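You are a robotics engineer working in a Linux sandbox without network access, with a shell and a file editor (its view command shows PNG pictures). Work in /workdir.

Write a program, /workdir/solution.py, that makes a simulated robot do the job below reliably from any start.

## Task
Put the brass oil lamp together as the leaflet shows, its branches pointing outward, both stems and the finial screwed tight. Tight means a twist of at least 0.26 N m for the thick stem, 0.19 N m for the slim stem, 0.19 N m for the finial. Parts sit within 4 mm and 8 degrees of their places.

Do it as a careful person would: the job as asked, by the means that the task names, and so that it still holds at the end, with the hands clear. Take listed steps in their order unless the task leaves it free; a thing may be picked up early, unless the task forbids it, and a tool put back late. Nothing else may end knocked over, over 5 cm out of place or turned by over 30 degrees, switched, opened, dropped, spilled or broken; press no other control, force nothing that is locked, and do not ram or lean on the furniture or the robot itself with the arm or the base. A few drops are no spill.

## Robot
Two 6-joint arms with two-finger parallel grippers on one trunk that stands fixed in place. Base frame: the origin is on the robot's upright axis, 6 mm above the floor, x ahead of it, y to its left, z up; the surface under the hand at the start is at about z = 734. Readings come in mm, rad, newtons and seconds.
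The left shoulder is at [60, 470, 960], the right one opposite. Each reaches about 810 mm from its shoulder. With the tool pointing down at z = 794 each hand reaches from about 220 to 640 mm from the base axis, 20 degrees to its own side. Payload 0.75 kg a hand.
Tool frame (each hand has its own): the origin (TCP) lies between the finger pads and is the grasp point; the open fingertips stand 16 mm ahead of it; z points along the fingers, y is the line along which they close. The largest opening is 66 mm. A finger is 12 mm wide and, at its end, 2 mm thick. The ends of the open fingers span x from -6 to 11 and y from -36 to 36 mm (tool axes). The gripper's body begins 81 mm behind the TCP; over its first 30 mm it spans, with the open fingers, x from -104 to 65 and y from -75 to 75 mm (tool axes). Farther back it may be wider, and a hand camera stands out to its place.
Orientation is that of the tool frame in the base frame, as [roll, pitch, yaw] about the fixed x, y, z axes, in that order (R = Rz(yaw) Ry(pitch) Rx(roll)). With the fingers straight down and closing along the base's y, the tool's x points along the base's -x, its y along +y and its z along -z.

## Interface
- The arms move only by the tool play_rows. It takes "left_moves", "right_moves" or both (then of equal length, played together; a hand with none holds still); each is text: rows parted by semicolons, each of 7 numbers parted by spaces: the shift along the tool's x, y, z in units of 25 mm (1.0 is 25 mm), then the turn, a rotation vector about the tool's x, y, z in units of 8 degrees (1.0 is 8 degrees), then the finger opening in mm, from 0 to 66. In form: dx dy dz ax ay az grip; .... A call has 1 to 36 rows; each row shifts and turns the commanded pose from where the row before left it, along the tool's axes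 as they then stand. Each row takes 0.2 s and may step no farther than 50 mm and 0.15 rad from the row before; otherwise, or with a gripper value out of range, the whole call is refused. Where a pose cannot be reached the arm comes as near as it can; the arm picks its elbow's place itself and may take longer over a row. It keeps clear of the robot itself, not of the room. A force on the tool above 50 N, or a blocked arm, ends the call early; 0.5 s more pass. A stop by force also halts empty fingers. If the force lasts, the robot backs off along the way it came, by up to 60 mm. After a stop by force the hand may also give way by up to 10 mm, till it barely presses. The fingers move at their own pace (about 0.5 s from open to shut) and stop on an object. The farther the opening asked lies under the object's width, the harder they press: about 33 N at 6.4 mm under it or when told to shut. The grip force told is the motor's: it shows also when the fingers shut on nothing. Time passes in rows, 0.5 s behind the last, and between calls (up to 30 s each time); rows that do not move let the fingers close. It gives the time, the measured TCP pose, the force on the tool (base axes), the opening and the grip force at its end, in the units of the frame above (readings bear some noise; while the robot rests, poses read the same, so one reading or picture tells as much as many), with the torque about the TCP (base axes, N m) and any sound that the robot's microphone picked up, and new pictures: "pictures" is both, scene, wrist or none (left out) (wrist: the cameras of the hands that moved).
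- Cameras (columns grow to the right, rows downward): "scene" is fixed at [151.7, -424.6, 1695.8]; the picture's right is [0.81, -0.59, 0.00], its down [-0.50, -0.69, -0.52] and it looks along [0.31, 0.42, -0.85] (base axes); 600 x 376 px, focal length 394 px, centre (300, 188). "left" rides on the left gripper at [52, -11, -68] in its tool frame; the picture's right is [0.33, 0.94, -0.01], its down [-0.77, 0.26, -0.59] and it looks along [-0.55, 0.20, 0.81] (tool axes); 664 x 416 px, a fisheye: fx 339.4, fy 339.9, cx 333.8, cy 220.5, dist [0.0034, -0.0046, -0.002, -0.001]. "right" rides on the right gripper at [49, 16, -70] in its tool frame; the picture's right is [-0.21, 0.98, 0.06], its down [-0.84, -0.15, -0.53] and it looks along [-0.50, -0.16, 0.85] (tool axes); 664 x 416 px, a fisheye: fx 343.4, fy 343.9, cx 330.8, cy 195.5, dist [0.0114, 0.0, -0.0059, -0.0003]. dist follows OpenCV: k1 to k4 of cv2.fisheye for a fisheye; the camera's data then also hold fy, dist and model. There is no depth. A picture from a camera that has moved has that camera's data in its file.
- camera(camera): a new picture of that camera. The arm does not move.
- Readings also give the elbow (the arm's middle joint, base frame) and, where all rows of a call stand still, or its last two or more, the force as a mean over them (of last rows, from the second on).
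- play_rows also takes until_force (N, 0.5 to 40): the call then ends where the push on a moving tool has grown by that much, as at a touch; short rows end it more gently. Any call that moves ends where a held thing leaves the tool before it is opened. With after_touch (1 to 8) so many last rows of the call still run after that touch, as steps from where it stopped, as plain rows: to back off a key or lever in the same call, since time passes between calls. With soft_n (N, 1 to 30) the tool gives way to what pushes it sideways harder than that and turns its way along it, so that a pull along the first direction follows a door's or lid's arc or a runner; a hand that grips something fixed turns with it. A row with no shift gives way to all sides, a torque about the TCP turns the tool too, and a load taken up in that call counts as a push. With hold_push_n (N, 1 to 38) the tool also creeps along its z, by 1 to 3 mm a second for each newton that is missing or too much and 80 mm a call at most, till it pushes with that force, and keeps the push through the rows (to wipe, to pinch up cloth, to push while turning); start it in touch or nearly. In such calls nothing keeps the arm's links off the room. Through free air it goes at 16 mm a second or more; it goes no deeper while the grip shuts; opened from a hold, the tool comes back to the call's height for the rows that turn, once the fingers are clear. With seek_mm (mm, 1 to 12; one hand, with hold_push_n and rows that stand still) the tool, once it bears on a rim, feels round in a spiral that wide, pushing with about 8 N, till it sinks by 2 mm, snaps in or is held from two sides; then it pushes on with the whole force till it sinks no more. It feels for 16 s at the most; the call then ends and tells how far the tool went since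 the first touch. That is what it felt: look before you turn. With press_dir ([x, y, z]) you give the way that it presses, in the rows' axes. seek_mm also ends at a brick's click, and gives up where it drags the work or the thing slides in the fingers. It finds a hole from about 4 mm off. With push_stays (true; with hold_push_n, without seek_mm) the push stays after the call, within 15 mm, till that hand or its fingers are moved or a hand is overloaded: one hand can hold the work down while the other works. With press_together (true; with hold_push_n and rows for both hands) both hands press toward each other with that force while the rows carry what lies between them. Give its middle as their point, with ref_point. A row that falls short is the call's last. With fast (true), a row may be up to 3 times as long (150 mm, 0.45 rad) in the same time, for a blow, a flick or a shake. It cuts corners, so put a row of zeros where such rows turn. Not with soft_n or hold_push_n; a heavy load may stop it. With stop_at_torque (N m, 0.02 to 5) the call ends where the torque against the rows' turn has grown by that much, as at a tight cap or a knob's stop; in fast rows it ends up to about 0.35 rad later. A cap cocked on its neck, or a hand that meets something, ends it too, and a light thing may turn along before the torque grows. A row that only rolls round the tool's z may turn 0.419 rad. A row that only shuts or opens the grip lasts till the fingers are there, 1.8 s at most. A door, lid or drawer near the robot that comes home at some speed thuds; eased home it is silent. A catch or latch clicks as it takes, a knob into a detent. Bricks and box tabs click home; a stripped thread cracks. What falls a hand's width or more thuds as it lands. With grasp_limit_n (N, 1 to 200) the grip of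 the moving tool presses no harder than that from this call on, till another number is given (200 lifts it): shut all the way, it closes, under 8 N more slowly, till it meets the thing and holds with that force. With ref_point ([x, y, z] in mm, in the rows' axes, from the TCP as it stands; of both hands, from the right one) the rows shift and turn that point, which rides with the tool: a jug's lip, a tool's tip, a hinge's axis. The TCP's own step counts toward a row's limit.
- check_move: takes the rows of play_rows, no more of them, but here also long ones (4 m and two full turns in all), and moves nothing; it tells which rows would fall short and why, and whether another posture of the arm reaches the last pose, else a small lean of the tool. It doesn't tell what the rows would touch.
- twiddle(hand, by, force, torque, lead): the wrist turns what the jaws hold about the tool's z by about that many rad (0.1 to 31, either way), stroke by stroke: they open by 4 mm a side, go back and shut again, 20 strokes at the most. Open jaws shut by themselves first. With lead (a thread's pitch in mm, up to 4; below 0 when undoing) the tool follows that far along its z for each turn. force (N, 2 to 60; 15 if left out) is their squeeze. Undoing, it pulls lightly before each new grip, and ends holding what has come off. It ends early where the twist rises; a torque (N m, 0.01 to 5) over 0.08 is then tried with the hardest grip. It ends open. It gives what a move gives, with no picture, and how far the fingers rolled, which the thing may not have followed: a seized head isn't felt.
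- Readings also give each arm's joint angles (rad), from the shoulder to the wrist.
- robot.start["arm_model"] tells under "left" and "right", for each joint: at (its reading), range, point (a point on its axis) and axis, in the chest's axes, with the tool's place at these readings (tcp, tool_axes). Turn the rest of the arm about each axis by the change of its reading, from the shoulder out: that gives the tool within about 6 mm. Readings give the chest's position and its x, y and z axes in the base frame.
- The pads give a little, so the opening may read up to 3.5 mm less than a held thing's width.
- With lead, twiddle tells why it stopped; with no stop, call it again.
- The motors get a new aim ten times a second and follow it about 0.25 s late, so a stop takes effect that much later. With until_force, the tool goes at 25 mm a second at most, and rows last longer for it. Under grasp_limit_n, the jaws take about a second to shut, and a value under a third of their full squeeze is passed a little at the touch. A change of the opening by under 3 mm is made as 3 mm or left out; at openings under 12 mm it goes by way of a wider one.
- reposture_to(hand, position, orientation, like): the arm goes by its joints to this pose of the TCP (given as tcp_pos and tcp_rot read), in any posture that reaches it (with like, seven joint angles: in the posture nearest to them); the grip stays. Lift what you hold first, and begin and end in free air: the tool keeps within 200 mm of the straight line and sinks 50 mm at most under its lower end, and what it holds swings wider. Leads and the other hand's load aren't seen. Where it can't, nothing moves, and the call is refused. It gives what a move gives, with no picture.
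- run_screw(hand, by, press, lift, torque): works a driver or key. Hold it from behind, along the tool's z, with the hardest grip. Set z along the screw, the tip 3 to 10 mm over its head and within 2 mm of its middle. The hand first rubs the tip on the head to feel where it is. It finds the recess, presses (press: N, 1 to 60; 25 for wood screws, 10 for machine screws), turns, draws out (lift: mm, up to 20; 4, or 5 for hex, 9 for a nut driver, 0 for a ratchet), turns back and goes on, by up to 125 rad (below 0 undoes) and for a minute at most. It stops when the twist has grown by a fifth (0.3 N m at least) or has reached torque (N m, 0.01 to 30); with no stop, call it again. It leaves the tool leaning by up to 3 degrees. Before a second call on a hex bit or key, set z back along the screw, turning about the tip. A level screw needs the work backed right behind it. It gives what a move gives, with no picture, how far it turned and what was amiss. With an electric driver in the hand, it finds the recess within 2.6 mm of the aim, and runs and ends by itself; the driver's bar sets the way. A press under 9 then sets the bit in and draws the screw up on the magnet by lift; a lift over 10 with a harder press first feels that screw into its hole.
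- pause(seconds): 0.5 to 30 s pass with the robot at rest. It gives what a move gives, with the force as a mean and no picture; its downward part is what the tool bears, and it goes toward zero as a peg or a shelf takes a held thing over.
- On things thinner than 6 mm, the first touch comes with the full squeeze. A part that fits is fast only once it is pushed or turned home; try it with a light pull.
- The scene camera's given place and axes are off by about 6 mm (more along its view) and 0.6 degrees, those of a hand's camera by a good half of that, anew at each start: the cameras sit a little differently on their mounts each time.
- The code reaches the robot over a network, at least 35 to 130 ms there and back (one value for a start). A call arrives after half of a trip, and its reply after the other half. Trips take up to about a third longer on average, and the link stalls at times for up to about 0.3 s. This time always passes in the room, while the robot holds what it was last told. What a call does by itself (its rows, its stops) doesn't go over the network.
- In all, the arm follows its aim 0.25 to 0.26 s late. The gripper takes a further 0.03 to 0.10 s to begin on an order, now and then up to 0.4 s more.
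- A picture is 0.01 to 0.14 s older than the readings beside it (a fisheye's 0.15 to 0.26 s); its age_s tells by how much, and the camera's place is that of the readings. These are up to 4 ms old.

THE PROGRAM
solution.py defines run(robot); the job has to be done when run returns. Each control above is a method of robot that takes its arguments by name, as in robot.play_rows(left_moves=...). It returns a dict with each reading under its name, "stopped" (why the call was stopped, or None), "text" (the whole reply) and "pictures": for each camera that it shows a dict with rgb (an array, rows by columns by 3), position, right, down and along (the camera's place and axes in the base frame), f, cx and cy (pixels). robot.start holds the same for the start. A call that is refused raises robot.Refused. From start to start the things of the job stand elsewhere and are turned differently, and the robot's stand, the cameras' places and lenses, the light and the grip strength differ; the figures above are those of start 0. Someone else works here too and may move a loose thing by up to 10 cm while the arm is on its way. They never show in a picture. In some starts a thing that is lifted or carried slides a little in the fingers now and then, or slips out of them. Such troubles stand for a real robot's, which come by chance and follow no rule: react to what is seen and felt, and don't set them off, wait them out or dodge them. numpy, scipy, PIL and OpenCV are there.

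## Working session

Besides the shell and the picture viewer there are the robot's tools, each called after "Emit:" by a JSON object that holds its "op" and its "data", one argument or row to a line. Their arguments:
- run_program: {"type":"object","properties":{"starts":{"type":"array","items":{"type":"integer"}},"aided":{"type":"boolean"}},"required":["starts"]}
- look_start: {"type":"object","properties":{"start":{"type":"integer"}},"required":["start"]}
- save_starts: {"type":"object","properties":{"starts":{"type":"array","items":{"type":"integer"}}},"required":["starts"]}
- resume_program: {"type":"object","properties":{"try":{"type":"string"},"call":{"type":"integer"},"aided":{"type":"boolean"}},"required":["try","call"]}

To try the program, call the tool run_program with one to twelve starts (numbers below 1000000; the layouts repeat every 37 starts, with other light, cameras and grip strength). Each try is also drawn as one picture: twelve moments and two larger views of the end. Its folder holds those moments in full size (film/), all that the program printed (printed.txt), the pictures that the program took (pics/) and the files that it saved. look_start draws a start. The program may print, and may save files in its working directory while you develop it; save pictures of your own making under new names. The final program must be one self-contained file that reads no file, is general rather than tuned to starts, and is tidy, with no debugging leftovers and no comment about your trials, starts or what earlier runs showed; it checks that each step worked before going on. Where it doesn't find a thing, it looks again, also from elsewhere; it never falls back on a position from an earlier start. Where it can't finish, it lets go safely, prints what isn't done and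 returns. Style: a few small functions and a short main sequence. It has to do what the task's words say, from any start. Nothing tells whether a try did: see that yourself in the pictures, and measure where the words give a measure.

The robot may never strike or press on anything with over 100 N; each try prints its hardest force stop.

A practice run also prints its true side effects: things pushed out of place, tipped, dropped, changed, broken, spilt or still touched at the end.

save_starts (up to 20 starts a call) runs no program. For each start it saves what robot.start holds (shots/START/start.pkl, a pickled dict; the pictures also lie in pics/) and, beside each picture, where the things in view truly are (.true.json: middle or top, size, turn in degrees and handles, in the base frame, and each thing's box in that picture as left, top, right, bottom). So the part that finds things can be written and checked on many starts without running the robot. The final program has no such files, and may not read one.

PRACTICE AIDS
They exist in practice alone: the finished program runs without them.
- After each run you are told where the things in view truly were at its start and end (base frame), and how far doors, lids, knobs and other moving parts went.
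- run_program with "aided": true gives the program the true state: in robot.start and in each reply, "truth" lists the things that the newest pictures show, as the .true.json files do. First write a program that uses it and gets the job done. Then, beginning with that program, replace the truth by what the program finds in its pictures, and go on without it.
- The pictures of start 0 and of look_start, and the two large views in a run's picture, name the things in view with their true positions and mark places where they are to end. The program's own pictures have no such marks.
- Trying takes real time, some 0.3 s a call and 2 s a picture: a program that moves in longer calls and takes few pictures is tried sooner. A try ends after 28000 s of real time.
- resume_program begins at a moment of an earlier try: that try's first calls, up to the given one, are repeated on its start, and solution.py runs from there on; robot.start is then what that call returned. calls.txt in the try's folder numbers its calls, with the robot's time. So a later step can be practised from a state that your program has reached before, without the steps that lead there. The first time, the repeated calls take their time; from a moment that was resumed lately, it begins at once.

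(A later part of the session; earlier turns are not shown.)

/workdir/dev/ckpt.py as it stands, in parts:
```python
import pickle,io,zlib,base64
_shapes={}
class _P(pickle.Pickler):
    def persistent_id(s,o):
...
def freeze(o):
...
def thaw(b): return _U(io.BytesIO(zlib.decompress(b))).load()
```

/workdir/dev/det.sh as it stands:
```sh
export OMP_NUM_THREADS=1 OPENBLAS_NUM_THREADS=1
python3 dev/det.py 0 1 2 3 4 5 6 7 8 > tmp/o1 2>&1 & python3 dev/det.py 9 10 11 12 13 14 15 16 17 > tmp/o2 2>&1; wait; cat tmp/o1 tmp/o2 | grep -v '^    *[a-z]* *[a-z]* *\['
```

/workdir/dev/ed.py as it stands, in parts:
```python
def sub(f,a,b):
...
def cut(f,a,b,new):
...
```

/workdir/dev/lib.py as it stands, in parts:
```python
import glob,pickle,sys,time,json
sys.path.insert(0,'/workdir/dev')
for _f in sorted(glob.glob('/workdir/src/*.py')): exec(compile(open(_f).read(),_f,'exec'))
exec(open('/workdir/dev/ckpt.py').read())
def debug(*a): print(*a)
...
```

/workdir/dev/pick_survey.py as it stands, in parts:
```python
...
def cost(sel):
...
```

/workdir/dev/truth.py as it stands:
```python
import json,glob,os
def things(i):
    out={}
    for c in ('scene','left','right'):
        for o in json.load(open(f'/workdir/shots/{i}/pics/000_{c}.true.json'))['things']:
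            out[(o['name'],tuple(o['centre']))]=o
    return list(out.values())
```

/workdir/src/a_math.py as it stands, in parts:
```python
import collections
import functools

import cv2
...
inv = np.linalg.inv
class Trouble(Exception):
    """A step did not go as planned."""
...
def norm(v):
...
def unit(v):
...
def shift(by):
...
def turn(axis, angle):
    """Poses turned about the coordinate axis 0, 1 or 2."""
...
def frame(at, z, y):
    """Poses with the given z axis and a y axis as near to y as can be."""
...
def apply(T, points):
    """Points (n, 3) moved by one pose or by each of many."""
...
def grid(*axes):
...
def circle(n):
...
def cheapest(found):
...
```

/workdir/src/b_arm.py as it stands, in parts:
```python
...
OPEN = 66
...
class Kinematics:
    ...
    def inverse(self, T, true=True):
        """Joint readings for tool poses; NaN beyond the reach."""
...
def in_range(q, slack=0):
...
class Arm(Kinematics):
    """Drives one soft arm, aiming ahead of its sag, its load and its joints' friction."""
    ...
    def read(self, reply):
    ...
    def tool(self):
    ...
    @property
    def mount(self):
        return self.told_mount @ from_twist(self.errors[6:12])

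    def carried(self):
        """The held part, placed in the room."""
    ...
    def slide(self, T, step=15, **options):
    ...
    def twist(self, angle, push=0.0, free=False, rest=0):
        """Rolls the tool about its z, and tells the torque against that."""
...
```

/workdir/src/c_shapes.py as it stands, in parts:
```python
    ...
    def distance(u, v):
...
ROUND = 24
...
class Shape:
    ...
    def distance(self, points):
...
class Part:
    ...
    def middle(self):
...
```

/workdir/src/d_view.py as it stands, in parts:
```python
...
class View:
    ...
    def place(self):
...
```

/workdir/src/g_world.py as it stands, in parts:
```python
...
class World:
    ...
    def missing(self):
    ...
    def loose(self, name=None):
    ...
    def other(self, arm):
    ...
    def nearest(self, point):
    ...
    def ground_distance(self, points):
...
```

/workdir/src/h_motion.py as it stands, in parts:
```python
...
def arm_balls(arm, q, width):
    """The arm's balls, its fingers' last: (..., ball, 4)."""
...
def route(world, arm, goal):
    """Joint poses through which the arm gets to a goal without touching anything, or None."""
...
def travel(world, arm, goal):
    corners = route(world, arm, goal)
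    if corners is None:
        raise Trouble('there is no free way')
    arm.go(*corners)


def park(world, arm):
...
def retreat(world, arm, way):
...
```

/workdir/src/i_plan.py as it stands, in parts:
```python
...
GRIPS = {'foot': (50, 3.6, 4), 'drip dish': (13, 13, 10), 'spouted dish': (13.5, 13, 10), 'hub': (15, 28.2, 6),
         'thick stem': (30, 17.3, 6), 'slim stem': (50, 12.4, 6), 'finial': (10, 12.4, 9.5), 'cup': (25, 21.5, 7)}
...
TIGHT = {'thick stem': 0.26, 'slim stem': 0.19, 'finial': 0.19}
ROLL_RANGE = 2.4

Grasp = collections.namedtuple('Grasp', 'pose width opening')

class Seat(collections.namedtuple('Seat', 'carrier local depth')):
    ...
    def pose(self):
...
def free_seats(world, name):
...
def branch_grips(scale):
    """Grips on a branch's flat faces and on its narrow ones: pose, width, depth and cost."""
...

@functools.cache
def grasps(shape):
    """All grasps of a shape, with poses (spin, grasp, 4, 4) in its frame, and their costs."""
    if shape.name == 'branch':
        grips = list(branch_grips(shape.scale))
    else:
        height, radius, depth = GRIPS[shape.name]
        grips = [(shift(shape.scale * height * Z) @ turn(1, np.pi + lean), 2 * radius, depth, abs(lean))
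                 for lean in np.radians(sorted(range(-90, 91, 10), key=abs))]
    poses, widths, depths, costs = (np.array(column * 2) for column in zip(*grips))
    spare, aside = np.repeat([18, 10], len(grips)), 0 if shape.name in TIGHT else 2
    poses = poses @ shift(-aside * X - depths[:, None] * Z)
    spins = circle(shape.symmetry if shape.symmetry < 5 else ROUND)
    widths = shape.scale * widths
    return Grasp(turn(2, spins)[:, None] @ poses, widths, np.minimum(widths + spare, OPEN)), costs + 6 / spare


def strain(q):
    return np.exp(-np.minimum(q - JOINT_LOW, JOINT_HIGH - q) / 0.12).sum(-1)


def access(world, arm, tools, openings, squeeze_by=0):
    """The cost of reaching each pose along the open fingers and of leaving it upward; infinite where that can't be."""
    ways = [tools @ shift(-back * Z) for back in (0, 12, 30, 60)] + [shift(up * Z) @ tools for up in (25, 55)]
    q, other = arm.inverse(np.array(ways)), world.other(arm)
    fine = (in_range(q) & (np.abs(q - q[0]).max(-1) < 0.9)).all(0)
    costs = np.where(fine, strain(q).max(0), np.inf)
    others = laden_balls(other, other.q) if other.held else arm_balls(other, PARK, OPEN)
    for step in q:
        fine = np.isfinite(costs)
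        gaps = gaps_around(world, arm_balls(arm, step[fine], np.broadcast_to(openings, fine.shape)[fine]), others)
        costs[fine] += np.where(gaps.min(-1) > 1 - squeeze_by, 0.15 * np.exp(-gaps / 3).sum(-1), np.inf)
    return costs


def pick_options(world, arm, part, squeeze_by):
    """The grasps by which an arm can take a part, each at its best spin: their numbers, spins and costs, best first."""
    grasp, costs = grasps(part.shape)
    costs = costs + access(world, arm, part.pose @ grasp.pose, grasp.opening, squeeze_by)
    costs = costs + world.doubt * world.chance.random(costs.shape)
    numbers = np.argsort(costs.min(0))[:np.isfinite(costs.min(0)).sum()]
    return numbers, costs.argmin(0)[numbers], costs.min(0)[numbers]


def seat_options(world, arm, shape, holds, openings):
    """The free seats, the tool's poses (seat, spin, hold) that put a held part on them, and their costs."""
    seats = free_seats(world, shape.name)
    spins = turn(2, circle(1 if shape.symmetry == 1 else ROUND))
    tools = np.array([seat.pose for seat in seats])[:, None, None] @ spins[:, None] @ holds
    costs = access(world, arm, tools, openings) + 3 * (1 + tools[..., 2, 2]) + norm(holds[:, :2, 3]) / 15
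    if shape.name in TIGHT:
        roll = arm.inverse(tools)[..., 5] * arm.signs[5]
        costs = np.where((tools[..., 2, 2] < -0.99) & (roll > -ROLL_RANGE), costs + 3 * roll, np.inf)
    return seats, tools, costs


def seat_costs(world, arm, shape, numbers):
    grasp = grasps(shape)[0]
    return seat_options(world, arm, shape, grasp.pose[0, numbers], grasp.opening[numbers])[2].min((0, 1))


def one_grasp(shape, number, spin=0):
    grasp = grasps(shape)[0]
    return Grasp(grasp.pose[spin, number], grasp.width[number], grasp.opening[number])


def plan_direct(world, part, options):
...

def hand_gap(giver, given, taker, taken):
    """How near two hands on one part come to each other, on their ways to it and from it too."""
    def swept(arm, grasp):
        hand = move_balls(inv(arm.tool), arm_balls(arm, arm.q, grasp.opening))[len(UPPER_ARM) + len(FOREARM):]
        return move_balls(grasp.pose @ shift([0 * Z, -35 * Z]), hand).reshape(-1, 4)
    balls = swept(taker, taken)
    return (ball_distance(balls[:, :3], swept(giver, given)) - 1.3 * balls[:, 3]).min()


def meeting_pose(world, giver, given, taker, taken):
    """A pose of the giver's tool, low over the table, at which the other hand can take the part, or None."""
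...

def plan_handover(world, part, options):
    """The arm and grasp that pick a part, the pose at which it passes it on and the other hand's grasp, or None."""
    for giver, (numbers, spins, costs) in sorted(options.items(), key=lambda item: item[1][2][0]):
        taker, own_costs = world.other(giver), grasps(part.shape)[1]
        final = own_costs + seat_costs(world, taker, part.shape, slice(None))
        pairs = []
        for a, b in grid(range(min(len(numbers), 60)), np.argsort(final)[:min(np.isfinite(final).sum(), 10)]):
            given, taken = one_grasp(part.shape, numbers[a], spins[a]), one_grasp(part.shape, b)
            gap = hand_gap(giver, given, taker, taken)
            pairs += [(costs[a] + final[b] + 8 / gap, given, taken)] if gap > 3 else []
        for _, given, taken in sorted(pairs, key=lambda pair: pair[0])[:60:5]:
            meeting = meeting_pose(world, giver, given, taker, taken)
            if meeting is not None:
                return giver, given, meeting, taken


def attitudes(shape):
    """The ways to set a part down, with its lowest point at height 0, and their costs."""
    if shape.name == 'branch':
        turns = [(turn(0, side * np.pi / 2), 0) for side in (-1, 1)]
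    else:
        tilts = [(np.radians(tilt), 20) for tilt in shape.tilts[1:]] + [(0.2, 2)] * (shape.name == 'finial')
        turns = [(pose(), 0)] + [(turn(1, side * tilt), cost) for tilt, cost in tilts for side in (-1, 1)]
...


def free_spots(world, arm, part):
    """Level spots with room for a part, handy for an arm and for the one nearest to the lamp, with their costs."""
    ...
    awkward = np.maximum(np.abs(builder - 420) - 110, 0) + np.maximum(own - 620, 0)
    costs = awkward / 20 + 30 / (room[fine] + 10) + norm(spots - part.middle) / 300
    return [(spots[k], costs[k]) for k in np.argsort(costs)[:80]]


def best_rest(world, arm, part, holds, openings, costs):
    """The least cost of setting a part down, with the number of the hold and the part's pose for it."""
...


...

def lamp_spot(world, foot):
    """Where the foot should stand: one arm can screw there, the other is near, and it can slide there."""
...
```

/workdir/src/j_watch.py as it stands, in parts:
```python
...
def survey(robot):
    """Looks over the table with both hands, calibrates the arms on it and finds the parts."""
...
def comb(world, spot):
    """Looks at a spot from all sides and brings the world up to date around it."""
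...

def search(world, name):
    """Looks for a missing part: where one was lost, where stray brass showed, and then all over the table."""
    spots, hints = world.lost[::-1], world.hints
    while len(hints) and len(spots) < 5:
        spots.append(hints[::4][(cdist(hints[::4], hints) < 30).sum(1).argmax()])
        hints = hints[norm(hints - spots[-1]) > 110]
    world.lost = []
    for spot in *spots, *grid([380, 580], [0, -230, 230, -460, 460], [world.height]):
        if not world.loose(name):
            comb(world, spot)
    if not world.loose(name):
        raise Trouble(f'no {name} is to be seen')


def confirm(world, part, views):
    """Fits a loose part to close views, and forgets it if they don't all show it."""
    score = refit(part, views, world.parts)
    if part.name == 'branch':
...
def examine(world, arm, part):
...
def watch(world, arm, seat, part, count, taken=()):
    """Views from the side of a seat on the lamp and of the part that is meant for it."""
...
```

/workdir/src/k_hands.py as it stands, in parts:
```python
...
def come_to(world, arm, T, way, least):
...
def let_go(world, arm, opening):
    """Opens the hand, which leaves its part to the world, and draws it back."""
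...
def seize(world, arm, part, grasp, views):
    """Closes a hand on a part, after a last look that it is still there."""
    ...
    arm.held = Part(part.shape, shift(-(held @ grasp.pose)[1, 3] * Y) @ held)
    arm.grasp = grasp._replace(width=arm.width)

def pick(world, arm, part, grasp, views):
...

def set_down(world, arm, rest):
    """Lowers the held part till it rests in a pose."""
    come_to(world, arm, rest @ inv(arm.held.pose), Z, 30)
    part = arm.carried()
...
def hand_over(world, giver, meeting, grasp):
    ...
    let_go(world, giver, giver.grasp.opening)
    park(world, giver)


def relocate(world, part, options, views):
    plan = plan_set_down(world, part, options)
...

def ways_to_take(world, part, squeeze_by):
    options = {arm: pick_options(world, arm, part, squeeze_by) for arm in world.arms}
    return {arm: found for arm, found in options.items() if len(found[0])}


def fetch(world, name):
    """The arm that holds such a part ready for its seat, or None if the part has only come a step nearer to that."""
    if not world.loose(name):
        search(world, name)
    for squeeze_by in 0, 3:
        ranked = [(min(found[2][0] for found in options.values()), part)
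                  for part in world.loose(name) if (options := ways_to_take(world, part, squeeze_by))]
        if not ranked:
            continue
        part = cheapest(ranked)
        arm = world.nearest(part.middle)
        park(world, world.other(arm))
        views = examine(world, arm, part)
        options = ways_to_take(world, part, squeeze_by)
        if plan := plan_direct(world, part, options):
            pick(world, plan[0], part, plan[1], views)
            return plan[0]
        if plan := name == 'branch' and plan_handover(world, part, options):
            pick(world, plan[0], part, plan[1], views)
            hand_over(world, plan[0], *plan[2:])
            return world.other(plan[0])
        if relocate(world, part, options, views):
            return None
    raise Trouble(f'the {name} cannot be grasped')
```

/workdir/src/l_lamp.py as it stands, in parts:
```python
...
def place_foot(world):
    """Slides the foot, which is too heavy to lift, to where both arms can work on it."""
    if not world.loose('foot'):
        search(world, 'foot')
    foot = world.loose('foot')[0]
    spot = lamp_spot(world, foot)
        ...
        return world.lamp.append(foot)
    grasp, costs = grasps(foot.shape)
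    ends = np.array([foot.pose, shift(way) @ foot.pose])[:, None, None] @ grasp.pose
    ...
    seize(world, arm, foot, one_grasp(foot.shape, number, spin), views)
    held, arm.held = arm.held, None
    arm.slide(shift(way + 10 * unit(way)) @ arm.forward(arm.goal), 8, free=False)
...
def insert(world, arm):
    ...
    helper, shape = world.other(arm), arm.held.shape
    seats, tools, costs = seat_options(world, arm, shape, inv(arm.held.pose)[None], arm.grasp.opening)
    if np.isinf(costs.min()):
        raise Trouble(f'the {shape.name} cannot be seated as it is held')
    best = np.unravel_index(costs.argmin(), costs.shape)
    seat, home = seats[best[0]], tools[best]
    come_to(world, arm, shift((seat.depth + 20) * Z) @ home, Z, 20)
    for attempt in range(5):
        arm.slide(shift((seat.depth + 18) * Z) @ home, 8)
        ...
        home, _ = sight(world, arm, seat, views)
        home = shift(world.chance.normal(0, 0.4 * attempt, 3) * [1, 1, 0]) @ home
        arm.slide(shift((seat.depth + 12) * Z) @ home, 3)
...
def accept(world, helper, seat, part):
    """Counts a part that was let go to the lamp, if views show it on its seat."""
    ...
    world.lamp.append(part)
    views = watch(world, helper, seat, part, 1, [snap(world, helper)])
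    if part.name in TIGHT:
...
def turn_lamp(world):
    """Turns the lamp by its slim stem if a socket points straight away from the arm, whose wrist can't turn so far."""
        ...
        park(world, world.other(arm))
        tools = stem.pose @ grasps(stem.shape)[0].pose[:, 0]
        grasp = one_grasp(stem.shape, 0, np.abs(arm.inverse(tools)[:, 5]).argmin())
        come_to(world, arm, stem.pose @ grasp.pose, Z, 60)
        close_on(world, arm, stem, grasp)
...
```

```bash
cd /workdir && cat dev/ed.py && cp -r src /workdir/tmp/src_ctx4 && python3 - <<'E'
import sys; sys.path.insert(0,'/workdir/dev')
from ed import *
sub('i_plan',"Grasp = collections.namedtuple('Grasp', 'pose width opening')","""# The tool's pose in a part's frame, the part's width there, the opening to come with and how awkward that is.
GRASP = np.dtype([('pose', float, (4, 4)), ('width', float), ('opening', float), ('cost', float)])""")
cut('i_plan','@functools.cache\ndef grasps','def strain','''@functools.cache
def grasps(shape):
    """All grasps of a shape: (spin, grasp)."""
    if shape.name == 'branch':
        grips = list(branch_grips(shape.scale))
    else:
        height, radius, depth = GRIPS[shape.name]
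        grips = [(shift(shape.scale * height * Z) @ turn(1, np.pi + lean), 2 * radius, depth, abs(lean))
                 for lean in np.radians(sorted(range(-90, 91, 10), key=abs))]
    poses, widths, depths, costs = (np.array(column * 2) for column in zip(*grips))
    spare, aside = np.repeat([18, 10], len(grips)), 0 if shape.name in TIGHT else 2
    spins = turn(2, circle(shape.symmetry if shape.symmetry < 5 else ROUND))
    table = np.recarray((len(spins), len(poses)), GRASP)
    table.pose, table.width = spins[:, None] @ poses @ shift(-aside * X - depths[:, None] * Z), shape.scale * widths
    table.opening, table.cost = np.minimum(table.width + spare, OPEN), costs + 6 / spare
    return table


def hold(arm):
    """The grasp that an arm has on its part, as its only option."""
    return np.rec.array([(inv(arm.held.pose), arm.grasp.width, arm.grasp.opening, 0)], GRASP)


def best_first(options, costs):
    """The grasps that remain possible with further costs."""
    options = options.copy()
    options.cost += costs
    return options[np.argsort(options.cost)[:np.isfinite(options.cost).sum()]]


''')
sub('i_plan',"fine = (in_range(q) & (np.abs(q - q[0])","fine = (in_range(q, squeeze_by / 100 - 0.02) & (np.abs(q - q[0])")
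cut('i_plan','def pick_options','def hand_gap','''def pick_options(world, arm, part, squeeze_by):
    """The grasps by which an arm can take a part, each at its best spin."""
    table = grasps(part.shape)
    costs = access(world, arm, part.pose @ table.pose, table.opening, squeeze_by) + world.doubt * world.chance.random(table.shape)
    return best_first(table[costs.argmin(0), range(table.shape[1])], costs.min(0))


def seat_access(world, arm, shape, tools, openings, squeeze_by):
    costs = access(world, arm, tools, openings, squeeze_by) + 3 * (1 + tools[..., 2, 2])
    if shape.name in TIGHT:
        roll = np.nan_to_num(arm.inverse(tools)[..., 5]) * arm.signs[5]
        return np.where(tools[..., 2, 2] < -0.997, costs + 3 * np.abs(roll + ROLL_RANGE), np.inf)
    return costs


def seat_options(world, arm, shape, options, squeeze_by, pivot=0):
    """The free seats, the tool's poses (seat, spin, grasp) that put a held part on them, and their costs."""
    seats = free_seats(world, shape.name)
    spins = turn(2, circle(1 if shape.symmetry == 1 else ROUND))
    tools = np.array([seat.pose for seat in seats])[:, None, None] @ spins[:, None] @ options.pose @ turn(1, pivot)
    return seats, tools, seat_access(world, arm, shape, tools, options.opening, squeeze_by) + norm(options.pose[:, :2, 3]) / 15


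def seatable(world, arm, shape, options, squeeze_by=0):
    """The grasps from which a part can be seated, the rather if it may also pivot between the pads."""
    options = best_first(options, seat_options(world, arm, shape, options, squeeze_by)[2].min((0, 1)))
    risks = [np.isinf(seat_options(world, arm, shape, options, 0, pivot)[2]).all((0, 1)) for pivot in (-0.17, 0.17)]
    return best_first(options, 2 * np.sum(risks, 0))


''')
cut('i_plan','def plan_handover','def attitudes','''def plan_handover(world, giver, shape, options):
    """The grasp from which a part can be passed on, the tool's pose for that and the other hand's grasp, or None."""
    taker = world.other(giver)
    pairs = [(given.cost + taken.cost + 8 / gap, given, taken) for taken in seatable(world, taker, shape, grasps(shape)[0])[:10]
             for given in options[:60] if (gap := hand_gap(giver, given, taker, taken)) > 3]
    for _, given, taken in sorted(pairs, key=lambda pair: pair[0])[:60:min(len(options), 5)]:
        meeting = meeting_pose(world, giver, given, taker, taken)
        if meeting is not None:
            return given, meeting, taken


''')
sub('i_plan',"turns = [(turn(0, side * np.pi / 2), 0) for side in (-1, 1)]","turns = [(turn(1, -0.13), 0), (turn(0, np.pi / 2), 0), (turn(0, -np.pi / 2), 0)]")
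sub('i_plan',"norm(spots - part.middle) / 300\n","norm(spots - part.middle) / 300 + world.doubt * world.chance.random(len(spots))\n")
cut('i_plan','def best_rest','def lamp_spot','''def best_rest(world, arm, part, options, squeeze_by=0):
    """The least cost of setting a part down, with the grasp and the part's pose for it."""
    best, spots = (np.inf, None, None), free_spots(world, arm, part)
    for attitude, extra in attitudes(part.shape):
        attitude = attitude @ turn(2, np.arctan2(*options.pose[:, :2, 1].T) * (part.shape.symmetry > 1))
        for spot, spot_cost in spots:
            if options.cost.min() + extra + spot_cost + 2 < best[0]:
                rests = (shift(spot) @ turn(2, circle(16)))[:, None] @ attitude
                facing = rests[..., :2, 2] @ unit((spot - arm.shoulder)[:2]) * (extra > 10)
                total = access(world, arm, rests @ options.pose, options.opening, squeeze_by)
                total += options.cost + extra + spot_cost + 3 * facing + world.doubt * world.chance.random(total.shape)
                yaw, k = np.unravel_index(total.argmin(), total.shape)
                best = min(best, (total.min(), options[k], rests[yaw, k]), key=lambda found: found[0])
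    return best


def plan_pick(world, part, options, wanted):
    """The arm and grasp that take a part straight to its seat, else to the other hand, else to a better place; or None."""
    direct = [(found[0].cost, (arm, found[0])) for arm in options
              if wanted and len(found := seatable(world, arm, part.shape, options[arm]))]
    if direct:
        return cheapest(direct)
    for arm in sorted(options, key=lambda arm: options[arm][0].cost):
        if plan := wanted and part.name == 'branch' and plan_handover(world, arm, part.shape, options[arm]):
            return arm, plan[0]
    rests = {arm: best_rest(world, arm, part, options[arm][:12]) for arm in options}
    return cheapest([(np.inf, None)] + [(cost, (arm, grasp)) for arm, (cost, grasp, _) in rests.items()])


''')
# hands
sub('k_hands',"arm.grasp = grasp._replace(width=arm.width)","arm.grasp = grasp.copy()\n    arm.grasp.width = arm.width")
cut('k_hands','def set_down','    come_to(world, arm, rest','''def set_down(world, arm):
    """Lowers the held part till it rests in a free place."""
    park(world, world.other(arm))
    rest = best_rest(world, arm, arm.carried(), hold(arm), 2)[2]
    if rest is None:
        raise Trouble(f'there is no place for the {arm.held.name}')
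''')
sub('k_hands',"    park(world, giver)\n","    park(world, giver)\n    return taker\n")
cut('k_hands','def relocate',None,'''def ways_to_take(world, part, squeeze_by):
    return {arm: found for arm in world.arms if len(found := pick_options(world, arm, part, squeeze_by))}


def in_the_way(world, wanted):
    """The loose parts that keep the hands from their best grasps on the wanted ones."""
    bare = copy.copy(world)
    for part in wanted:
        bare.parts = [*world.lamp, part]
        for arm, options in ways_to_take(bare, part, 3).items():
            balls = arm_balls(arm, arm.inverse(part.pose @ options[0].pose), options[0].opening)
            yield from (other for other in world.loose() if other is not part and (other.distance(balls[:, :3]) < balls[:, 3] + 8).any())


def fetch(world, name):
    """Picks up such a part, or else one that lies in its way, and tells the arm."""
    search(world, name)
    wanted = world.loose(name)
    for parts, squeeze_by in (wanted, 0), (wanted, 3), (in_the_way(world, wanted), 3), (wanted, 6):
        ranked = [(min(found[0].cost for found in options.values()), part)
                  for part in parts if (options := ways_to_take(world, part, squeeze_by))]
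        for _, part in sorted(ranked, key=lambda pair: pair[0]):
            arm = world.nearest(part.middle)
            park(world, world.other(arm))
            views = examine(world, arm, part)
            if plan := plan_pick(world, part, ways_to_take(world, part, squeeze_by), part.name == name):
                pick(world, plan[0], part, plan[1], views)
                return plan[0]
    raise Trouble(f'the {name} cannot be grasped')
''')
sub('a_math','import collections\n','import collections\nimport copy\n')
cut('j_watch','def search','def confirm','''def search(world, name):
    """Looks for missing parts where one was lost and where stray brass showed, and for a needed one all over the table."""
    hints, world.hints = world.hints, world.hints[:0]
    while len(hints) and len(world.lost) < 5:
        world.lost.insert(0, hints[::4][(cdist(hints[::4], hints) < 30).sum(1).argmax()])
        hints = hints[norm(hints - world.lost[0]) > 110]
    while world.lost and world.missing():
        comb(world, world.lost.pop())
    world.lost = []
    for spot in grid([380, 580], [0, -230, 230, -460, 460], [world.height]):
        if not world.loose(name):
            comb(world, spot)
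    if not world.loose(name):
        raise Trouble(f'no {name} is to be seen')


''')
sub('h_motion',"    corners = route(world, arm, goal)\n    if corners is None:","    corners = None if np.isnan(goal).any() else route(world, arm, goal)\n    if corners is None:")
# lamp
sub('l_lamp',"    if not world.loose('foot'):\n        search(world, 'foot')\n","    search(world, 'foot')\n")
cut('l_lamp','    grasp, costs = grasps(foot.shape)','    held, arm.held = arm.held','''    options = grasps(foot.shape).ravel()
    ends = np.array([foot.pose, shift(way) @ foot.pose])[:, None] @ options.pose
    costs = access(world, arm, ends, options.opening, 2).sum(0) + np.nan_to_num(np.ptp(arm.inverse(ends), axis=0)).sum(-1)
    options = best_first(options, costs - 2 * np.abs(ends[0, :, :3, 1] @ unit(way)))
    if not len(options):
        raise Trouble('the foot cannot be grasped')
    seize(world, arm, foot, options[0], views)
''')
cut('l_lamp','    seats, tools, costs = seat_options(world, arm, shape, inv','    best = np.unravel','''    seats, tools, costs = seat_options(world, arm, shape, hold(arm), 2)
''')
sub('l_lamp',"""        home = shift(world.chance""","""        if np.isinf(seat_access(world, arm, shape, home[None], arm.width + 4, 3)):
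            raise Trouble(f'the {shape.name} has shifted in the hand')
        home = shift(world.chance""")
sub('l_lamp',"for attempt in range(5):","for attempt in range(4):")
cut('l_lamp',"        tools = stem.pose @ grasps","        come_to(world, arm, stem.pose","""        options = grasps(stem.shape)[:, 0]
        grasp = options[np.abs(arm.inverse(stem.pose @ options.pose)[:, 5]).argmin()]
""")
cut('l_lamp','def mount',None,'''def can_seat(world, arm, name):
    return arm.held.name == name and len(seatable(world, arm, arm.held.shape, hold(arm), 2))


def mount(world, name):
    """Takes a part to its seat or, if it can't get there as it is held, to a better place."""
    if name == 'branch':
        turn_lamp(world)
    arm = fetch(world, name)
    if arm.held.name == name == 'branch' and not can_seat(world, arm, name):
        plan = plan_handover(world, arm, arm.held.shape, hold(arm))
        arm = hand_over(world, arm, *plan[1:]) if plan else arm
    if not can_seat(world, arm, name):
        return set_down(world, arm)
    seat = insert(world, arm)
    if name in TIGHT:
        park(world, world.other(arm))
        screw(world, arm)
    accept(world, world.other(arm), seat, let_go(world, arm, arm.grasp.opening))


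def free_hands(world):
    """After a trouble, sets down what the hands still hold and notes where they lost something."""
    for arm in sorted(world.arms, key=lambda arm: bool(arm.held)):
        if arm.held and arm.width < arm.grasp.width - 3:
            world.lost.append(arm.tool[:3, 3])
            arm.held = None
        if arm.held:
            retreat(world, arm, Z)
            set_down(world, arm)
        elif arm.grip < OPEN:
            let_go(world, arm, min(arm.width + 12, OPEN))


def add_to_lamp(world, name):
    count = len(world.lamp)
    for attempt in range(10):
        world.doubt = attempt // 2
        checkpoint(world, name)  # DEV
        try:
            free_hands(world)
            place_foot(world) if name == 'foot' else mount(world, name)
        except Trouble as trouble:
            print(f'{name}: {trouble}; trying again')
            on_trouble(world)  # DEV
        if len(world.lamp) > count:
            return
    raise Trouble(f'the {name} could not be put in its place')


LEAFLET = ['foot', 'drip dish', 'thick stem', 'hub', 'slim stem', *['branch'] * 4, *['cup'] * 4, 'spouted dish', 'finial']


def run(robot):
    world = survey(robot)
    try:
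        for name in LEAFLET:
            add_to_lamp(world, name)
    except Trouble as trouble:
        print(f'Stopped, as {trouble}. Not done:', ', '.join(LEAFLET[len(world.lamp):]))
    free_hands(world)
    for arm in world.arms:
        park(world, arm)
''')
sub('l_lamp',"views = watch(world, helper, seat, part, 1, [snap(world, helper)])","views = watch(world, helper, seat, part, 2)")
s=open('/workdir/dev/ckpt.py').read()
s=s.replace("_shapes={}","_shapes={}\nGrasp=collections.namedtuple('Grasp','pose width opening')")
open('/workdir/dev/ckpt.py','w').write(s)
E
cat > dev/fake.py <<'E'
"""Offline run of the whole plan with ideal execution: fake.py i j k"""
import sys; sys.path.insert(0,'/workdir/dev')
exec(open('/workdir/dev/lib.py').read())
import traceback
cv2.setNumThreads(1)
LOG=[]; N=[0,0]
def debug(*a): pass
def checkpoint(world,name): LOG.append('| '+name[:2]+':'); open(f'/workdir/tmp/fake_{I}_{len(world.lamp)}.pkl','wb').write(freeze(world))
def keep_view(*a): pass
keep_fit=keep_view
def on_trouble(world):
    LOG.append('TROUBLE<%s %s>'%(sys.exc_info()[1],[f.name for f in traceback.extract_tb(sys.exc_info()[2])][2:]))
def play(s,aims,**k): s.q=s.goal; s.aim=aims[-1]; s.width=max(s.grip,getattr(s,'w',0)); N[0]+=1; N[1]+=len(aims)*.2+.5
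Arm.play=play
def sink(s,depth,push): s.slide(shift(-(depth-1)*Z)@s.tool)
Arm.sink=sink
class V:
    def __init__(s,arm): s.arm=arm; s.eye=(arm.tool@arm.mount)[:3,3]; N[0]+=2; N[1]+=1.2
def snap(world,arm): return V(arm)
def confirm(world,part,views):
    if part.name!='branch' and part.pose[2,2]>.997: part.pose=frame(part.middle,Z,part.pose[:3,1])@shift(-part.shape.middle)
def measure(*a): pass
def settle(*a,**k): pass
def spot_lamp(*a): pass
def likeness(*a): return 1
def search(world,name):
    if not world.loose(name): raise Skip
class Skip(Exception): pass
def screw(world,arm):
    arm.twist(4.7); arm.twist(-3)
_close=close_on
def close_on(world,arm,part,grasp):
    arm.w=grasp.width; _close(world,arm,part,grasp)
    b=arm_balls(arm,arm.q,grasp.opening); g=(world.distance(b[:,:3],[part])-b[:,3]).min()
    LOG.append(arm.name[0]+'%.0f'%np.degrees(np.arccos(-arm.tool[2,2]))+('@%.0f'%apply(grasp.pose,9*Z)[0] if part.name=='branch' else '')+('!%.0f'%g if g<1 else ''))
    if part in world.lamp:
        hub=world.lamp[3]; away=(hub.middle-arm.shoulder)@hub.pose[:3,:2]; M=shift(hub.middle)@turn(2,-((np.pi/4-np.arctan2(away[1],away[0]))%(np.pi/2)))@shift(-hub.middle)
        for p in world.lamp: p.pose=M@p.pose
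        LOG.append('turn')
_sd=set_down
def set_down(world,arm):
    _sd(world,arm); p=world.parts[-1]; LOG.append('S%.0f'%np.degrees(np.arccos(p.pose[2,2].clip(-1,1))))
    if p.pose[2,2]>.97 and p.name!='branch': p.pose=shift(p.pose[:3,3]-Z*world.ground_distance(p.pose[None,:3,3]))
_ins=insert
def insert(world,arm):
    s=_ins(world,arm); LOG.append('I%.0f'%np.degrees(np.arccos(-arm.tool[2,2]))); return s
def print(*a,**k): pass
for I in map(int,sys.argv[1:]):
    W=thaw(open(f'/workdir/tmp/world_{I}.pkl','rb').read()); t=time.time(); LOG.clear(); N[:]=0,0
    try:
        for name in LEAFLET:
            try: add_to_lamp(W,name)
            except Skip: p=Part(W.shapes[name],free_seats(W,name)[0].pose); W.parts.append(p); W.lamp.append(p); LOG.append('-')
        for a in W.arms: park(W,a)
    except Exception: LOG.append(traceback.format_exc()[-700:])
    sys.stdout.write(f'{I} d={[int(norm((W.lamp[0].middle-a.shoulder)[:2])) for a in W.arms] if W.lamp else 0} '+' '.join(LOG)+' n=%d sim=%.0f cpu=%.0fs\n'%(*N,time.time()-t)); sys.stdout.flush()
E
time sh dev/det.sh
```

```text
def sub(f,a,b):
    f='/workdir/src/'+f if '/' not in f else f
    s=open(f).read(); assert s.count(a)==1,(f,a,s.count(a)); open(f,'w').write(s.replace(a,b))
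def cut(f,a,b,new):
    f='/workdir/src/'+f if '/' not in f else f
    s=open(f).read(); i=s.index(a); j=s.index(b,i+1) if b else len(s); open(f,'w').write(s[:i]+new+s[j:])
0 15 9s fo94 dr86 sp86 th73 hu72 cu95 cu92 cu86 cu87 sl75 fi94 br95 br87 br81 br75 1481
1 15 10s fo95 dr86 th81 hu94 cu88 cu86 cu87 cu86 sl78 br92 br91 br79 br74 sp77 fi57 1155
2 15 10s fo91 dr91 sp91 th81 hu91 cu83 cu83 cu75 cu70 fi82 br83 br80 br75 sl58 br50 966
3 15 10s fo90 dr90 sp85 th81 hu83 cu91 cu86 cu84 cu70 sl75 fi79 br81 br80 br74 br63 1374
4 15 7s fo85 dr89 sp90 th90 hu67 cu85 cu78 cu81 cu70 sl77 fi92 br89 br89 br74 br70 1115
5 15 9s fo92 dr79 sp89 th73 hu88 cu89 cu73 cu74 sl85 fi81 br85 br76 br75 br69 cu61 3549
6 15 11s fo86 dr89 sp87 th84 hu70 cu87 cu82 cu78 cu69 sl79 fi91 br89 br72 br88 br57 1350
7 15 8s fo91 dr77 sp86 th82 hu90 cu90 cu87 cu80 cu78 sl79 fi95 br83 br91 br78 br92 1685
8 14 11s fo91 dr88 sp90 th90 hu92 cu87 cu91 cu87 cu86 fi89 br88 br76 sl57 br48 1305
  MISSED lamp branch [640.0, -343.0, 754.0] 115
9 14 11s fo91 dr80 sp93 th83 hu69 cu81 cu83 cu79 cu73 fi92 br89 br87 br82 sl55 1686
  MISSED lamp branch [492.0, -495.0, 786.0] 0
10 15 9s fo92 dr92 sp70 th80 hu69 cu94 cu95 cu95 cu91 sl85 fi91 br94 br91 br91 br76 3573
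11 15 8s fo92 dr85 sp80 th90 hu96 cu91 cu93 cu87 cu87 sl91 fi94 br87 br83 br82 br74 1999
12 15 7s fo90 dr87 sp80 th82 hu86 cu85 cu86 cu85 cu77 sl88 fi83 br91 br89 br83 br78 770
13 14 13s fo82 dr87 sp86 th70 hu69 cu80 cu76 cu72 cu68 sl84 br69 fi62 br60 br55 2162
  MISSED lamp branch [432.0, -421.0, 760.0] 8
14 15 9s fo93 dr91 sp82 th70 hu69 cu82 cu79 cu65 fi75 br82 br71 br68 br65 cu66 sl62 1603
15 15 10s fo91 dr93 sp84 th93 hu79 cu86 cu83 cu84 cu85 sl88 fi85 br92 br77 br76 br83 1450
16 15 11s fo79 dr86 sp93 th77 hu78 cu94 cu87 cu88 cu85 sl86 fi90 br91 br84 br74 br61 3602
  MISSED lamp branch [382.0, -394.0, 766.0] 20
  WRONG <branch [ 387.2 -393.   771.6] tilt 161.2>
17 15 10s fo87 dr88 sp79 th85 cu80 cu77 cu69 sl92 fi85 br90 br83 br75 br74 hu54 cu64 1946Traceback (most recent call last):
  File "<stdin>", line 3, in <module>
  File "/workdir/dev/ed.py", line 3, in sub
    s=open(f).read(); assert s.count(a)==1,(f,a,s.count(a)); open(f,'w').write(s.replace(a,b))
      ~~~~^^^
FileNotFoundError: [Errno 2] No such file or directory: '/workdir/src/i_plan'

real	1m42.791s
user	3m14.360s
sys	0m6.172s
```

```bash
cd /workdir && sed -i "s|f='/workdir/src/'+f if '/' not in f else f|f='/workdir/src/'+f.replace('.py','')+'.py' if '/' not in f else f|" dev/ed.py; ls -t /tmp/bash_jobs.*/ | head -3; for d in $(ls -td /tmp/bash_jobs.*/* | head -3); do ls -la $d; done; grep -l "def best_first" -r /tmp 2>/dev/null | head
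```

```text
d00ffaffcb7a
total 20
drwx------ 2 agent agent 4096 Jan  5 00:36 .
drwx------ 3 agent agent 4096 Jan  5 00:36 ..
-rw-r--r-- 1 agent agent    5 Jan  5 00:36 pid
-rw-r--r-- 1 agent agent    0 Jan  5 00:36 stderr
-rw-r--r-- 1 agent agent   13 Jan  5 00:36 stdout
-rw-r--r-- 1 agent agent  312 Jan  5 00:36 waiter
```

```bash
cd /workdir && cat > tmp/e1.py <<'E'
import sys; sys.path.insert(0,'/workdir/dev')
from ed import *
sub('i_plan',"Grasp = collections.namedtuple('Grasp', 'pose width opening')","""# The tool's pose in a part's frame, the part's width there, the opening to come with and how awkward that is.
GRASP = np.dtype([('pose', float, (4, 4)), ('width', float), ('opening', float), ('cost', float)])""")
cut('i_plan','@functools.cache\ndef grasps','def strain','''@functools.cache
def grasps(shape):
    """All grasps of a shape: (spin, grasp)."""
    if shape.name == 'branch':
        grips = list(branch_grips(shape.scale))
    else:
        height, radius, depth = GRIPS[shape.name]
        grips = [(shift(shape.scale * height * Z) @ turn(1, np.pi + lean), 2 * radius, depth, abs(lean))
                 for lean in np.radians(sorted(range(-90, 91, 10), key=abs))]
    poses, widths, depths, costs = (np.array(column * 2) for column in zip(*grips))
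    spare, aside = np.repeat([18, 10], len(grips)), 0 if shape.name in TIGHT else 2
    spins = turn(2, circle(shape.symmetry if shape.symmetry < 5 else ROUND))
    table = np.recarray((len(spins), len(poses)), GRASP)
    table.pose, table.width = spins[:, None] @ poses @ shift(-aside * X - depths[:, None] * Z), shape.scale * widths
    table.opening, table.cost = np.minimum(table.width + spare, OPEN), costs + 6 / spare
    return table


def hold(arm):
    """The grasp that an arm has on its part, as its only option."""
    return np.rec.array([(inv(arm.held.pose), arm.grasp.width, arm.grasp.opening, 0)], GRASP)


def best_first(options, costs):
    """The grasps that remain possible with further costs."""
    options = options.copy()
    options.cost += costs
    return options[np.argsort(options.cost)[:np.isfinite(options.cost).sum()]]


''')
sub('i_plan',"fine = (in_range(q) & (np.abs(q - q[0])","fine = (in_range(q, squeeze_by / 100 - 0.02) & (np.abs(q - q[0])")
cut('i_plan','def pick_options','def hand_gap','''def pick_options(world, arm, part, squeeze_by):
    """The grasps by which an arm can take a part, each at its best spin."""
    table = grasps(part.shape)
    costs = access(world, arm, part.pose @ table.pose, table.opening, squeeze_by) + world.doubt * world.chance.random(table.shape)
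    return best_first(table[costs.argmin(0), range(table.shape[1])], costs.min(0))


def seat_access(world, arm, shape, tools, openings, squeeze_by):
    costs = access(world, arm, tools, openings, squeeze_by) + 3 * (1 + tools[..., 2, 2])
    if shape.name in TIGHT:
        roll = np.nan_to_num(arm.inverse(tools)[..., 5]) * arm.signs[5]
        return np.where(tools[..., 2, 2] < -0.997, costs + 3 * np.abs(roll + ROLL_RANGE), np.inf)
    return costs


def seat_options(world, arm, shape, options, squeeze_by, pivot=0):
    """The free seats, the tool's poses (seat, spin, grasp) that put a held part on them, and their costs."""
    seats = free_seats(world, shape.name)
    spins = turn(2, circle(1 if shape.symmetry == 1 else ROUND))
    tools = np.array([seat.pose for seat in seats])[:, None, None] @ spins[:, None] @ options.pose @ turn(1, pivot)
    return seats, tools, seat_access(world, arm, shape, tools, options.opening, squeeze_by) + norm(options.pose[:, :2, 3]) / 15


def seatable(world, arm, shape, options, squeeze_by=0):
    """The grasps from which a part can be seated, the rather if it may also pivot between the pads."""
    options = best_first(options, seat_options(world, arm, shape, options, squeeze_by)[2].min((0, 1)))
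    risks = [np.isinf(seat_options(world, arm, shape, options, 0, pivot)[2]).all((0, 1)) for pivot in (-0.17, 0.17)]
    return best_first(options, 2 * np.sum(risks, 0))


''')
cut('i_plan','def plan_handover','def attitudes','''def plan_handover(world, giver, shape, options):
    """The grasp from which a part can be passed on, the tool's pose for that and the other hand's grasp, or None."""
    taker = world.other(giver)
    pairs = [(given.cost + taken.cost + 8 / gap, given, taken) for taken in seatable(world, taker, shape, grasps(shape)[0])[:10]
             for given in options[:60] if (gap := hand_gap(giver, given, taker, taken)) > 3]
    for _, given, taken in sorted(pairs, key=lambda pair: pair[0])[:60:min(len(options), 5)]:
        meeting = meeting_pose(world, giver, given, taker, taken)
        if meeting is not None:
            return given, meeting, taken


''')
sub('i_plan',"turns = [(turn(0, side * np.pi / 2), 0) for side in (-1, 1)]","turns = [(turn(1, 0.13), 0), (turn(0, np.pi / 2), 0), (turn(0, -np.pi / 2), 0)]")
sub('i_plan',"norm(spots - part.middle) / 300\n","norm(spots - part.middle) / 300 + world.doubt * world.chance.random(len(spots))\n")
cut('i_plan','def best_rest','def lamp_spot','''def best_rest(world, arm, part, options, squeeze_by=0):
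    """The least cost of setting a part down, with the grasp and the part's pose for it."""
    best, spots = (np.inf, None, None), free_spots(world, arm, part)
    for attitude, extra in attitudes(part.shape):
        attitude = attitude @ turn(2, np.arctan2(*options.pose[:, :2, 1].T) * (part.shape.symmetry > 1))
        for spot, spot_cost in spots:
            if options.cost.min() + extra + spot_cost + 2 < best[0]:
                rests = (shift(spot) @ turn(2, circle(16)))[:, None] @ attitude
                facing = rests[..., :2, 2] @ unit((spot - arm.shoulder)[:2]) * (extra > 10)
                total = access(world, arm, rests @ options.pose, options.opening, squeeze_by)
                total += options.cost + extra + spot_cost + 3 * facing + world.doubt * world.chance.random(total.shape)
                yaw, k = np.unravel_index(total.argmin(), total.shape)
                best = min(best, (total.min(), options[k], rests[yaw, k]), key=lambda found: found[0])
    return best


def plan_pick(world, part, options, wanted):
    """The arm and grasp that take a part straight to its seat, else to the other hand, else to a better place; or None."""
    direct = [(found[0].cost, (arm, found[0])) for arm in options
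              if wanted and len(found := seatable(world, arm, part.shape, options[arm]))]
    if direct:
        return cheapest(direct)
    for arm in sorted(options, key=lambda arm: options[arm][0].cost):
        if plan := wanted and part.name == 'branch' and plan_handover(world, arm, part.shape, options[arm]):
            return arm, plan[0]
    rests = {arm: best_rest(world, arm, part, options[arm][:12]) for arm in options}
    return cheapest([(np.inf, None)] + [(cost, (arm, grasp)) for arm, (cost, grasp, _) in rests.items()])


''')
sub('k_hands',"arm.grasp = grasp._replace(width=arm.width)","arm.grasp = grasp.copy()\n    arm.grasp.width = arm.width")
cut('k_hands','def set_down','    come_to(world, arm, rest','''def set_down(world, arm):
    """Lowers the held part till it rests in a free place."""
    park(world, world.other(arm))
    rest = best_rest(world, arm, arm.carried(), hold(arm), 2)[2]
    if rest is None:
        raise Trouble(f'there is no place for the {arm.held.name}')
''')
sub('k_hands',"    park(world, giver)\n","    park(world, giver)\n    return taker\n")
cut('k_hands','def relocate',None,'''def ways_to_take(world, part, squeeze_by):
    return {arm: found for arm in world.arms if len(found := pick_options(world, arm, part, squeeze_by))}


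def in_the_way(world, wanted):
    """The loose parts that keep the hands from their best grasps on the wanted ones."""
    bare = copy.copy(world)
    for part in wanted:
        bare.parts = [*world.lamp, part]
        for arm, options in ways_to_take(bare, part, 3).items():
            balls = arm_balls(arm, arm.inverse(part.pose @ options[0].pose), options[0].opening)
            yield from (other for other in world.loose() if other is not part and (other.distance(balls[:, :3]) < balls[:, 3] + 8).any())


def fetch(world, name):
    """Picks up such a part, or else one that lies in its way, and tells the arm."""
    search(world, name)
    wanted = world.loose(name)
    for parts, squeeze_by in (wanted, 0), (wanted, 3), (in_the_way(world, wanted), 3), (wanted, 6):
        ranked = [(min(found[0].cost for found in options.values()), part)
                  for part in parts if (options := ways_to_take(world, part, squeeze_by))]
        for _, part in sorted(ranked, key=lambda pair: pair[0]):
            arm = world.nearest(part.middle)
            park(world, world.other(arm))
            views = examine(world, arm, part)
            if plan := plan_pick(world, part, ways_to_take(world, part, squeeze_by), part.name == name):
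                pick(world, plan[0], part, plan[1], views)
                return plan[0]
    raise Trouble(f'the {name} cannot be grasped')
''')
sub('a_math','import collections\n','import collections\nimport copy\n')
cut('j_watch','def search','def confirm','''def search(world, name):
    """Looks for missing parts where one was lost and where stray brass showed, and for a needed one all over the table."""
    hints, world.hints = world.hints, world.hints[:0]
    while len(hints) and len(world.lost) < 5:
        world.lost.insert(0, hints[::4][(cdist(hints[::4], hints) < 30).sum(1).argmax()])
        hints = hints[norm(hints - world.lost[0]) > 110]
    while world.lost and world.missing():
        comb(world, world.lost.pop())
    world.lost = []
    for spot in grid([380, 580], [0, -230, 230, -460, 460], [world.height]):
        if not world.loose(name):
            comb(world, spot)
    if not world.loose(name):
        raise Trouble(f'no {name} is to be seen')


''')
sub('h_motion',"    corners = route(world, arm, goal)\n    if corners is None:","    corners = None if np.isnan(goal).any() else route(world, arm, goal)\n    if corners is None:")
sub('l_lamp',"    if not world.loose('foot'):\n        search(world, 'foot')\n","    search(world, 'foot')\n")
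cut('l_lamp','    grasp, costs = grasps(foot.shape)','    held, arm.held = arm.held','''    options = grasps(foot.shape).ravel()
    ends = np.array([foot.pose, shift(way) @ foot.pose])[:, None] @ options.pose
    costs = access(world, arm, ends, options.opening, 2).sum(0) + np.nan_to_num(np.ptp(arm.inverse(ends), axis=0)).sum(-1)
    options = best_first(options, costs - 2 * np.abs(ends[0, :, :3, 1] @ unit(way)))
    if not len(options):
        raise Trouble('the foot cannot be grasped')
    seize(world, arm, foot, options[0], views)
''')
cut('l_lamp','    seats, tools, costs = seat_options(world, arm, shape, inv','    best = np.unravel','''    seats, tools, costs = seat_options(world, arm, shape, hold(arm), 2)
''')
sub('l_lamp',"""        home = shift(world.chance""","""        if np.isinf(seat_access(world, arm, shape, home[None], arm.width + 4, 3)):
            raise Trouble(f'the {shape.name} has shifted in the hand')
        home = shift(world.chance""")
sub('l_lamp',"for attempt in range(5):","for attempt in range(4):")
cut('l_lamp',"        tools = stem.pose @ grasps","        come_to(world, arm, stem.pose","""        options = grasps(stem.shape)[:, 0]
        grasp = options[np.abs(arm.inverse(stem.pose @ options.pose)[:, 5]).argmin()]
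""")
cut('l_lamp','def mount','LEAFLET = ','''def can_seat(world, arm, name):
    return arm.held.name == name and len(seatable(world, arm, arm.held.shape, hold(arm), 2))


def mount(world, name):
    """Takes a part to its seat or, if it can't get there as it is held, to a better place."""
    if name == 'branch':
        turn_lamp(world)
    arm = fetch(world, name)
    if arm.held.name == name == 'branch' and not can_seat(world, arm, name):
        plan = plan_handover(world, arm, arm.held.shape, hold(arm))
        arm = hand_over(world, arm, *plan[1:]) if plan else arm
    if not can_seat(world, arm, name):
        return set_down(world, arm)
    seat = insert(world, arm)
    if name in TIGHT:
        park(world, world.other(arm))
        screw(world, arm)
    accept(world, world.other(arm), seat, let_go(world, arm, arm.grasp.opening))


def free_hands(world):
    """After a trouble, sets down what the hands still hold and notes where they lost something."""
    for arm in sorted(world.arms, key=lambda arm: bool(arm.held)):
        if arm.held and arm.width < arm.grasp.width - 3:
            world.lost.append(arm.tool[:3, 3])
            arm.held = None
        if arm.held:
            retreat(world, arm, Z)
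            set_down(world, arm)
        elif arm.grip < OPEN:
            let_go(world, arm, min(arm.width + 12, OPEN))


def add_to_lamp(world, name):
    count = len(world.lamp)
    for attempt in range(10):
        world.doubt = attempt // 2
        checkpoint(world, name)  # DEV
        try:
            free_hands(world)
            place_foot(world) if name == 'foot' else mount(world, name)
        except Trouble as trouble:
            print(f'{name}: {trouble}; trying again')
            on_trouble(world)  # DEV
        if len(world.lamp) > count:
            return
    raise Trouble(f'the {name} could not be put in its place')


''')
sub('l_lamp',"views = watch(world, helper, seat, part, 1, [snap(world, helper)])","views = watch(world, helper, seat, part, 2)")
s=open('/workdir/dev/ckpt.py').read()
s=s.replace("_shapes={}","_shapes={}\nGrasp=collections.namedtuple('Grasp','pose width opening')")
open('/workdir/dev/ckpt.py','w').write(s)
E
python3 tmp/e1.py && cat > dev/fake.sh <<'E'
export OMP_NUM_THREADS=1 OPENBLAS_NUM_THREADS=1
cd /workdir; python3 dev/fake.py 0 1 2 3 4 5 6 7 8 > tmp/o1 2>&1 & python3 dev/fake.py 9 10 11 12 13 14 15 16 17 > tmp/o2 2>&1; wait; cat tmp/o1 tmp/o2
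E
OMP_NUM_THREADS=1 python3 dev/fake.py 0
```

```text
0 d=[492, 627] | fo: l23 | fo: | dr: l0 I0 | th: l51 S0 | th: lnan I0 | hu: lnan I0 | sl: l40 S0 | sl: lnan I0 | br: l0 turn r21@71 l37@17 I15 | br: r21@71!1 I71 | br: r3@71 l50@17 I15 | br: r3@73 l70@23 I0 | cu: r0 I0 | cu: r23 I23 | cu: r40 I40 | cu: r23 S0 | cu: r11 S0 | cu: r11 S0 | cu: r11 S0 | cu: r23 S0 | cu: r11 S0 | cu: r11 S0 | cu: r23 S0 | cu: r23 S0 | cu: r23 S0 Traceback (most recent call last):
  File "/workdir/dev/fake.py", line 52, in <module>
    try: add_to_lamp(W,name)
         ~~~~~~~~~~~^^^^^^^^
  File "/workdir/src/l_lamp.py", line 195, in add_to_lamp
    raise Trouble(f'the {name} could not be put in its place')
Trouble: the cup could not be put in its place
 n=998 sim=1663 cpu=24s/workdir/dev/fake.py:35: RuntimeWarning: invalid value encountered in arccos
  LOG.append(arm.name[0]+'%.0f'%np.degrees(np.arccos(-arm.tool[2,2]))+('@%.0f'%apply(grasp.pose,9*Z)[0] if part.name=='branch' else '')+('!%.0f'%g if g<1 else ''))
```

```bash
cd /workdir && cat > tmp/e.py <<'E'
import sys; sys.path.insert(0,'/workdir/dev')
from ed import *
cut('i_plan','def best_rest','def plan_pick','''def best_rest(world, arm, part, options, squeeze_by=0):
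    """The least cost of setting a part down and of taking it on to its seat from there, with the grasp and the part's pose."""
    best, spots, shape = (np.inf, None, None), free_spots(world, arm, part), part.shape
    finals = {either: seatable(world, either, shape, grasps(shape)[0])[:12] for either in world.arms if free_seats(world, shape.name)}
    for attitude, extra in attitudes(shape):
        unspun = attitude @ turn(2, np.arctan2(*options.pose[:, :2, 1].T) * (shape.symmetry > 1))
        for spot, spot_cost in spots:
            if options.cost.min() + extra + spot_cost + 2 < best[0]:
                places = (shift(spot) @ turn(2, circle(16)))[:, None]
                onward = np.min([access(world, either, places @ attitude @ final.pose, final.opening, -2).min(1, initial=15)
                                 for either, final in finals.items()] + [np.full(16, 15)], 0)
                facing = (places @ unspun)[..., :2, 2] @ unit((spot - arm.shoulder)[:2]) * (extra > 10)
                total = access(world, arm, places @ unspun @ options.pose, options.opening, squeeze_by) + options.cost + 3 * facing
                total += extra + spot_cost + (onward.min() if shape.symmetry > 1 else onward[:, None])
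                yaw, k = np.unravel_index((total + world.doubt * world.chance.random(total.shape)).argmin(), total.shape)
                best = min(best, (total.min(), options[k], places[yaw, 0] @ unspun[k]), key=lambda found: found[0])
    return best


''')
sub('/workdir/dev/fake.py',"LOG.append(arm.name[0]+'%.0f'%np.degrees(np.arccos(-arm.tool[2,2]))","LOG.append(arm.name[0]+'%.0f'%np.degrees(np.arccos(-arm.tool[2,2]*.99999))")
sub('/workdir/dev/fake.py',"LOG.append('S%.0f'%np.degrees(np.arccos(p.pose[2,2].clip(-1,1))))","LOG.append('S%.0f(%d,%d)'%(np.degrees(np.arccos(p.pose[2,2].clip(-1,1))),*p.middle[:2]))")
sub('/workdir/dev/fake.py',"    except Exception: LOG","    except Trouble: LOG.append('FAILED')\n    except Exception: LOG")
E
python3 tmp/e.py; time sh dev/fake.sh
```

```text
Still running in the background as job /tmp/bash_jobs.1000/3115c1653f28 (pid 5198).
```

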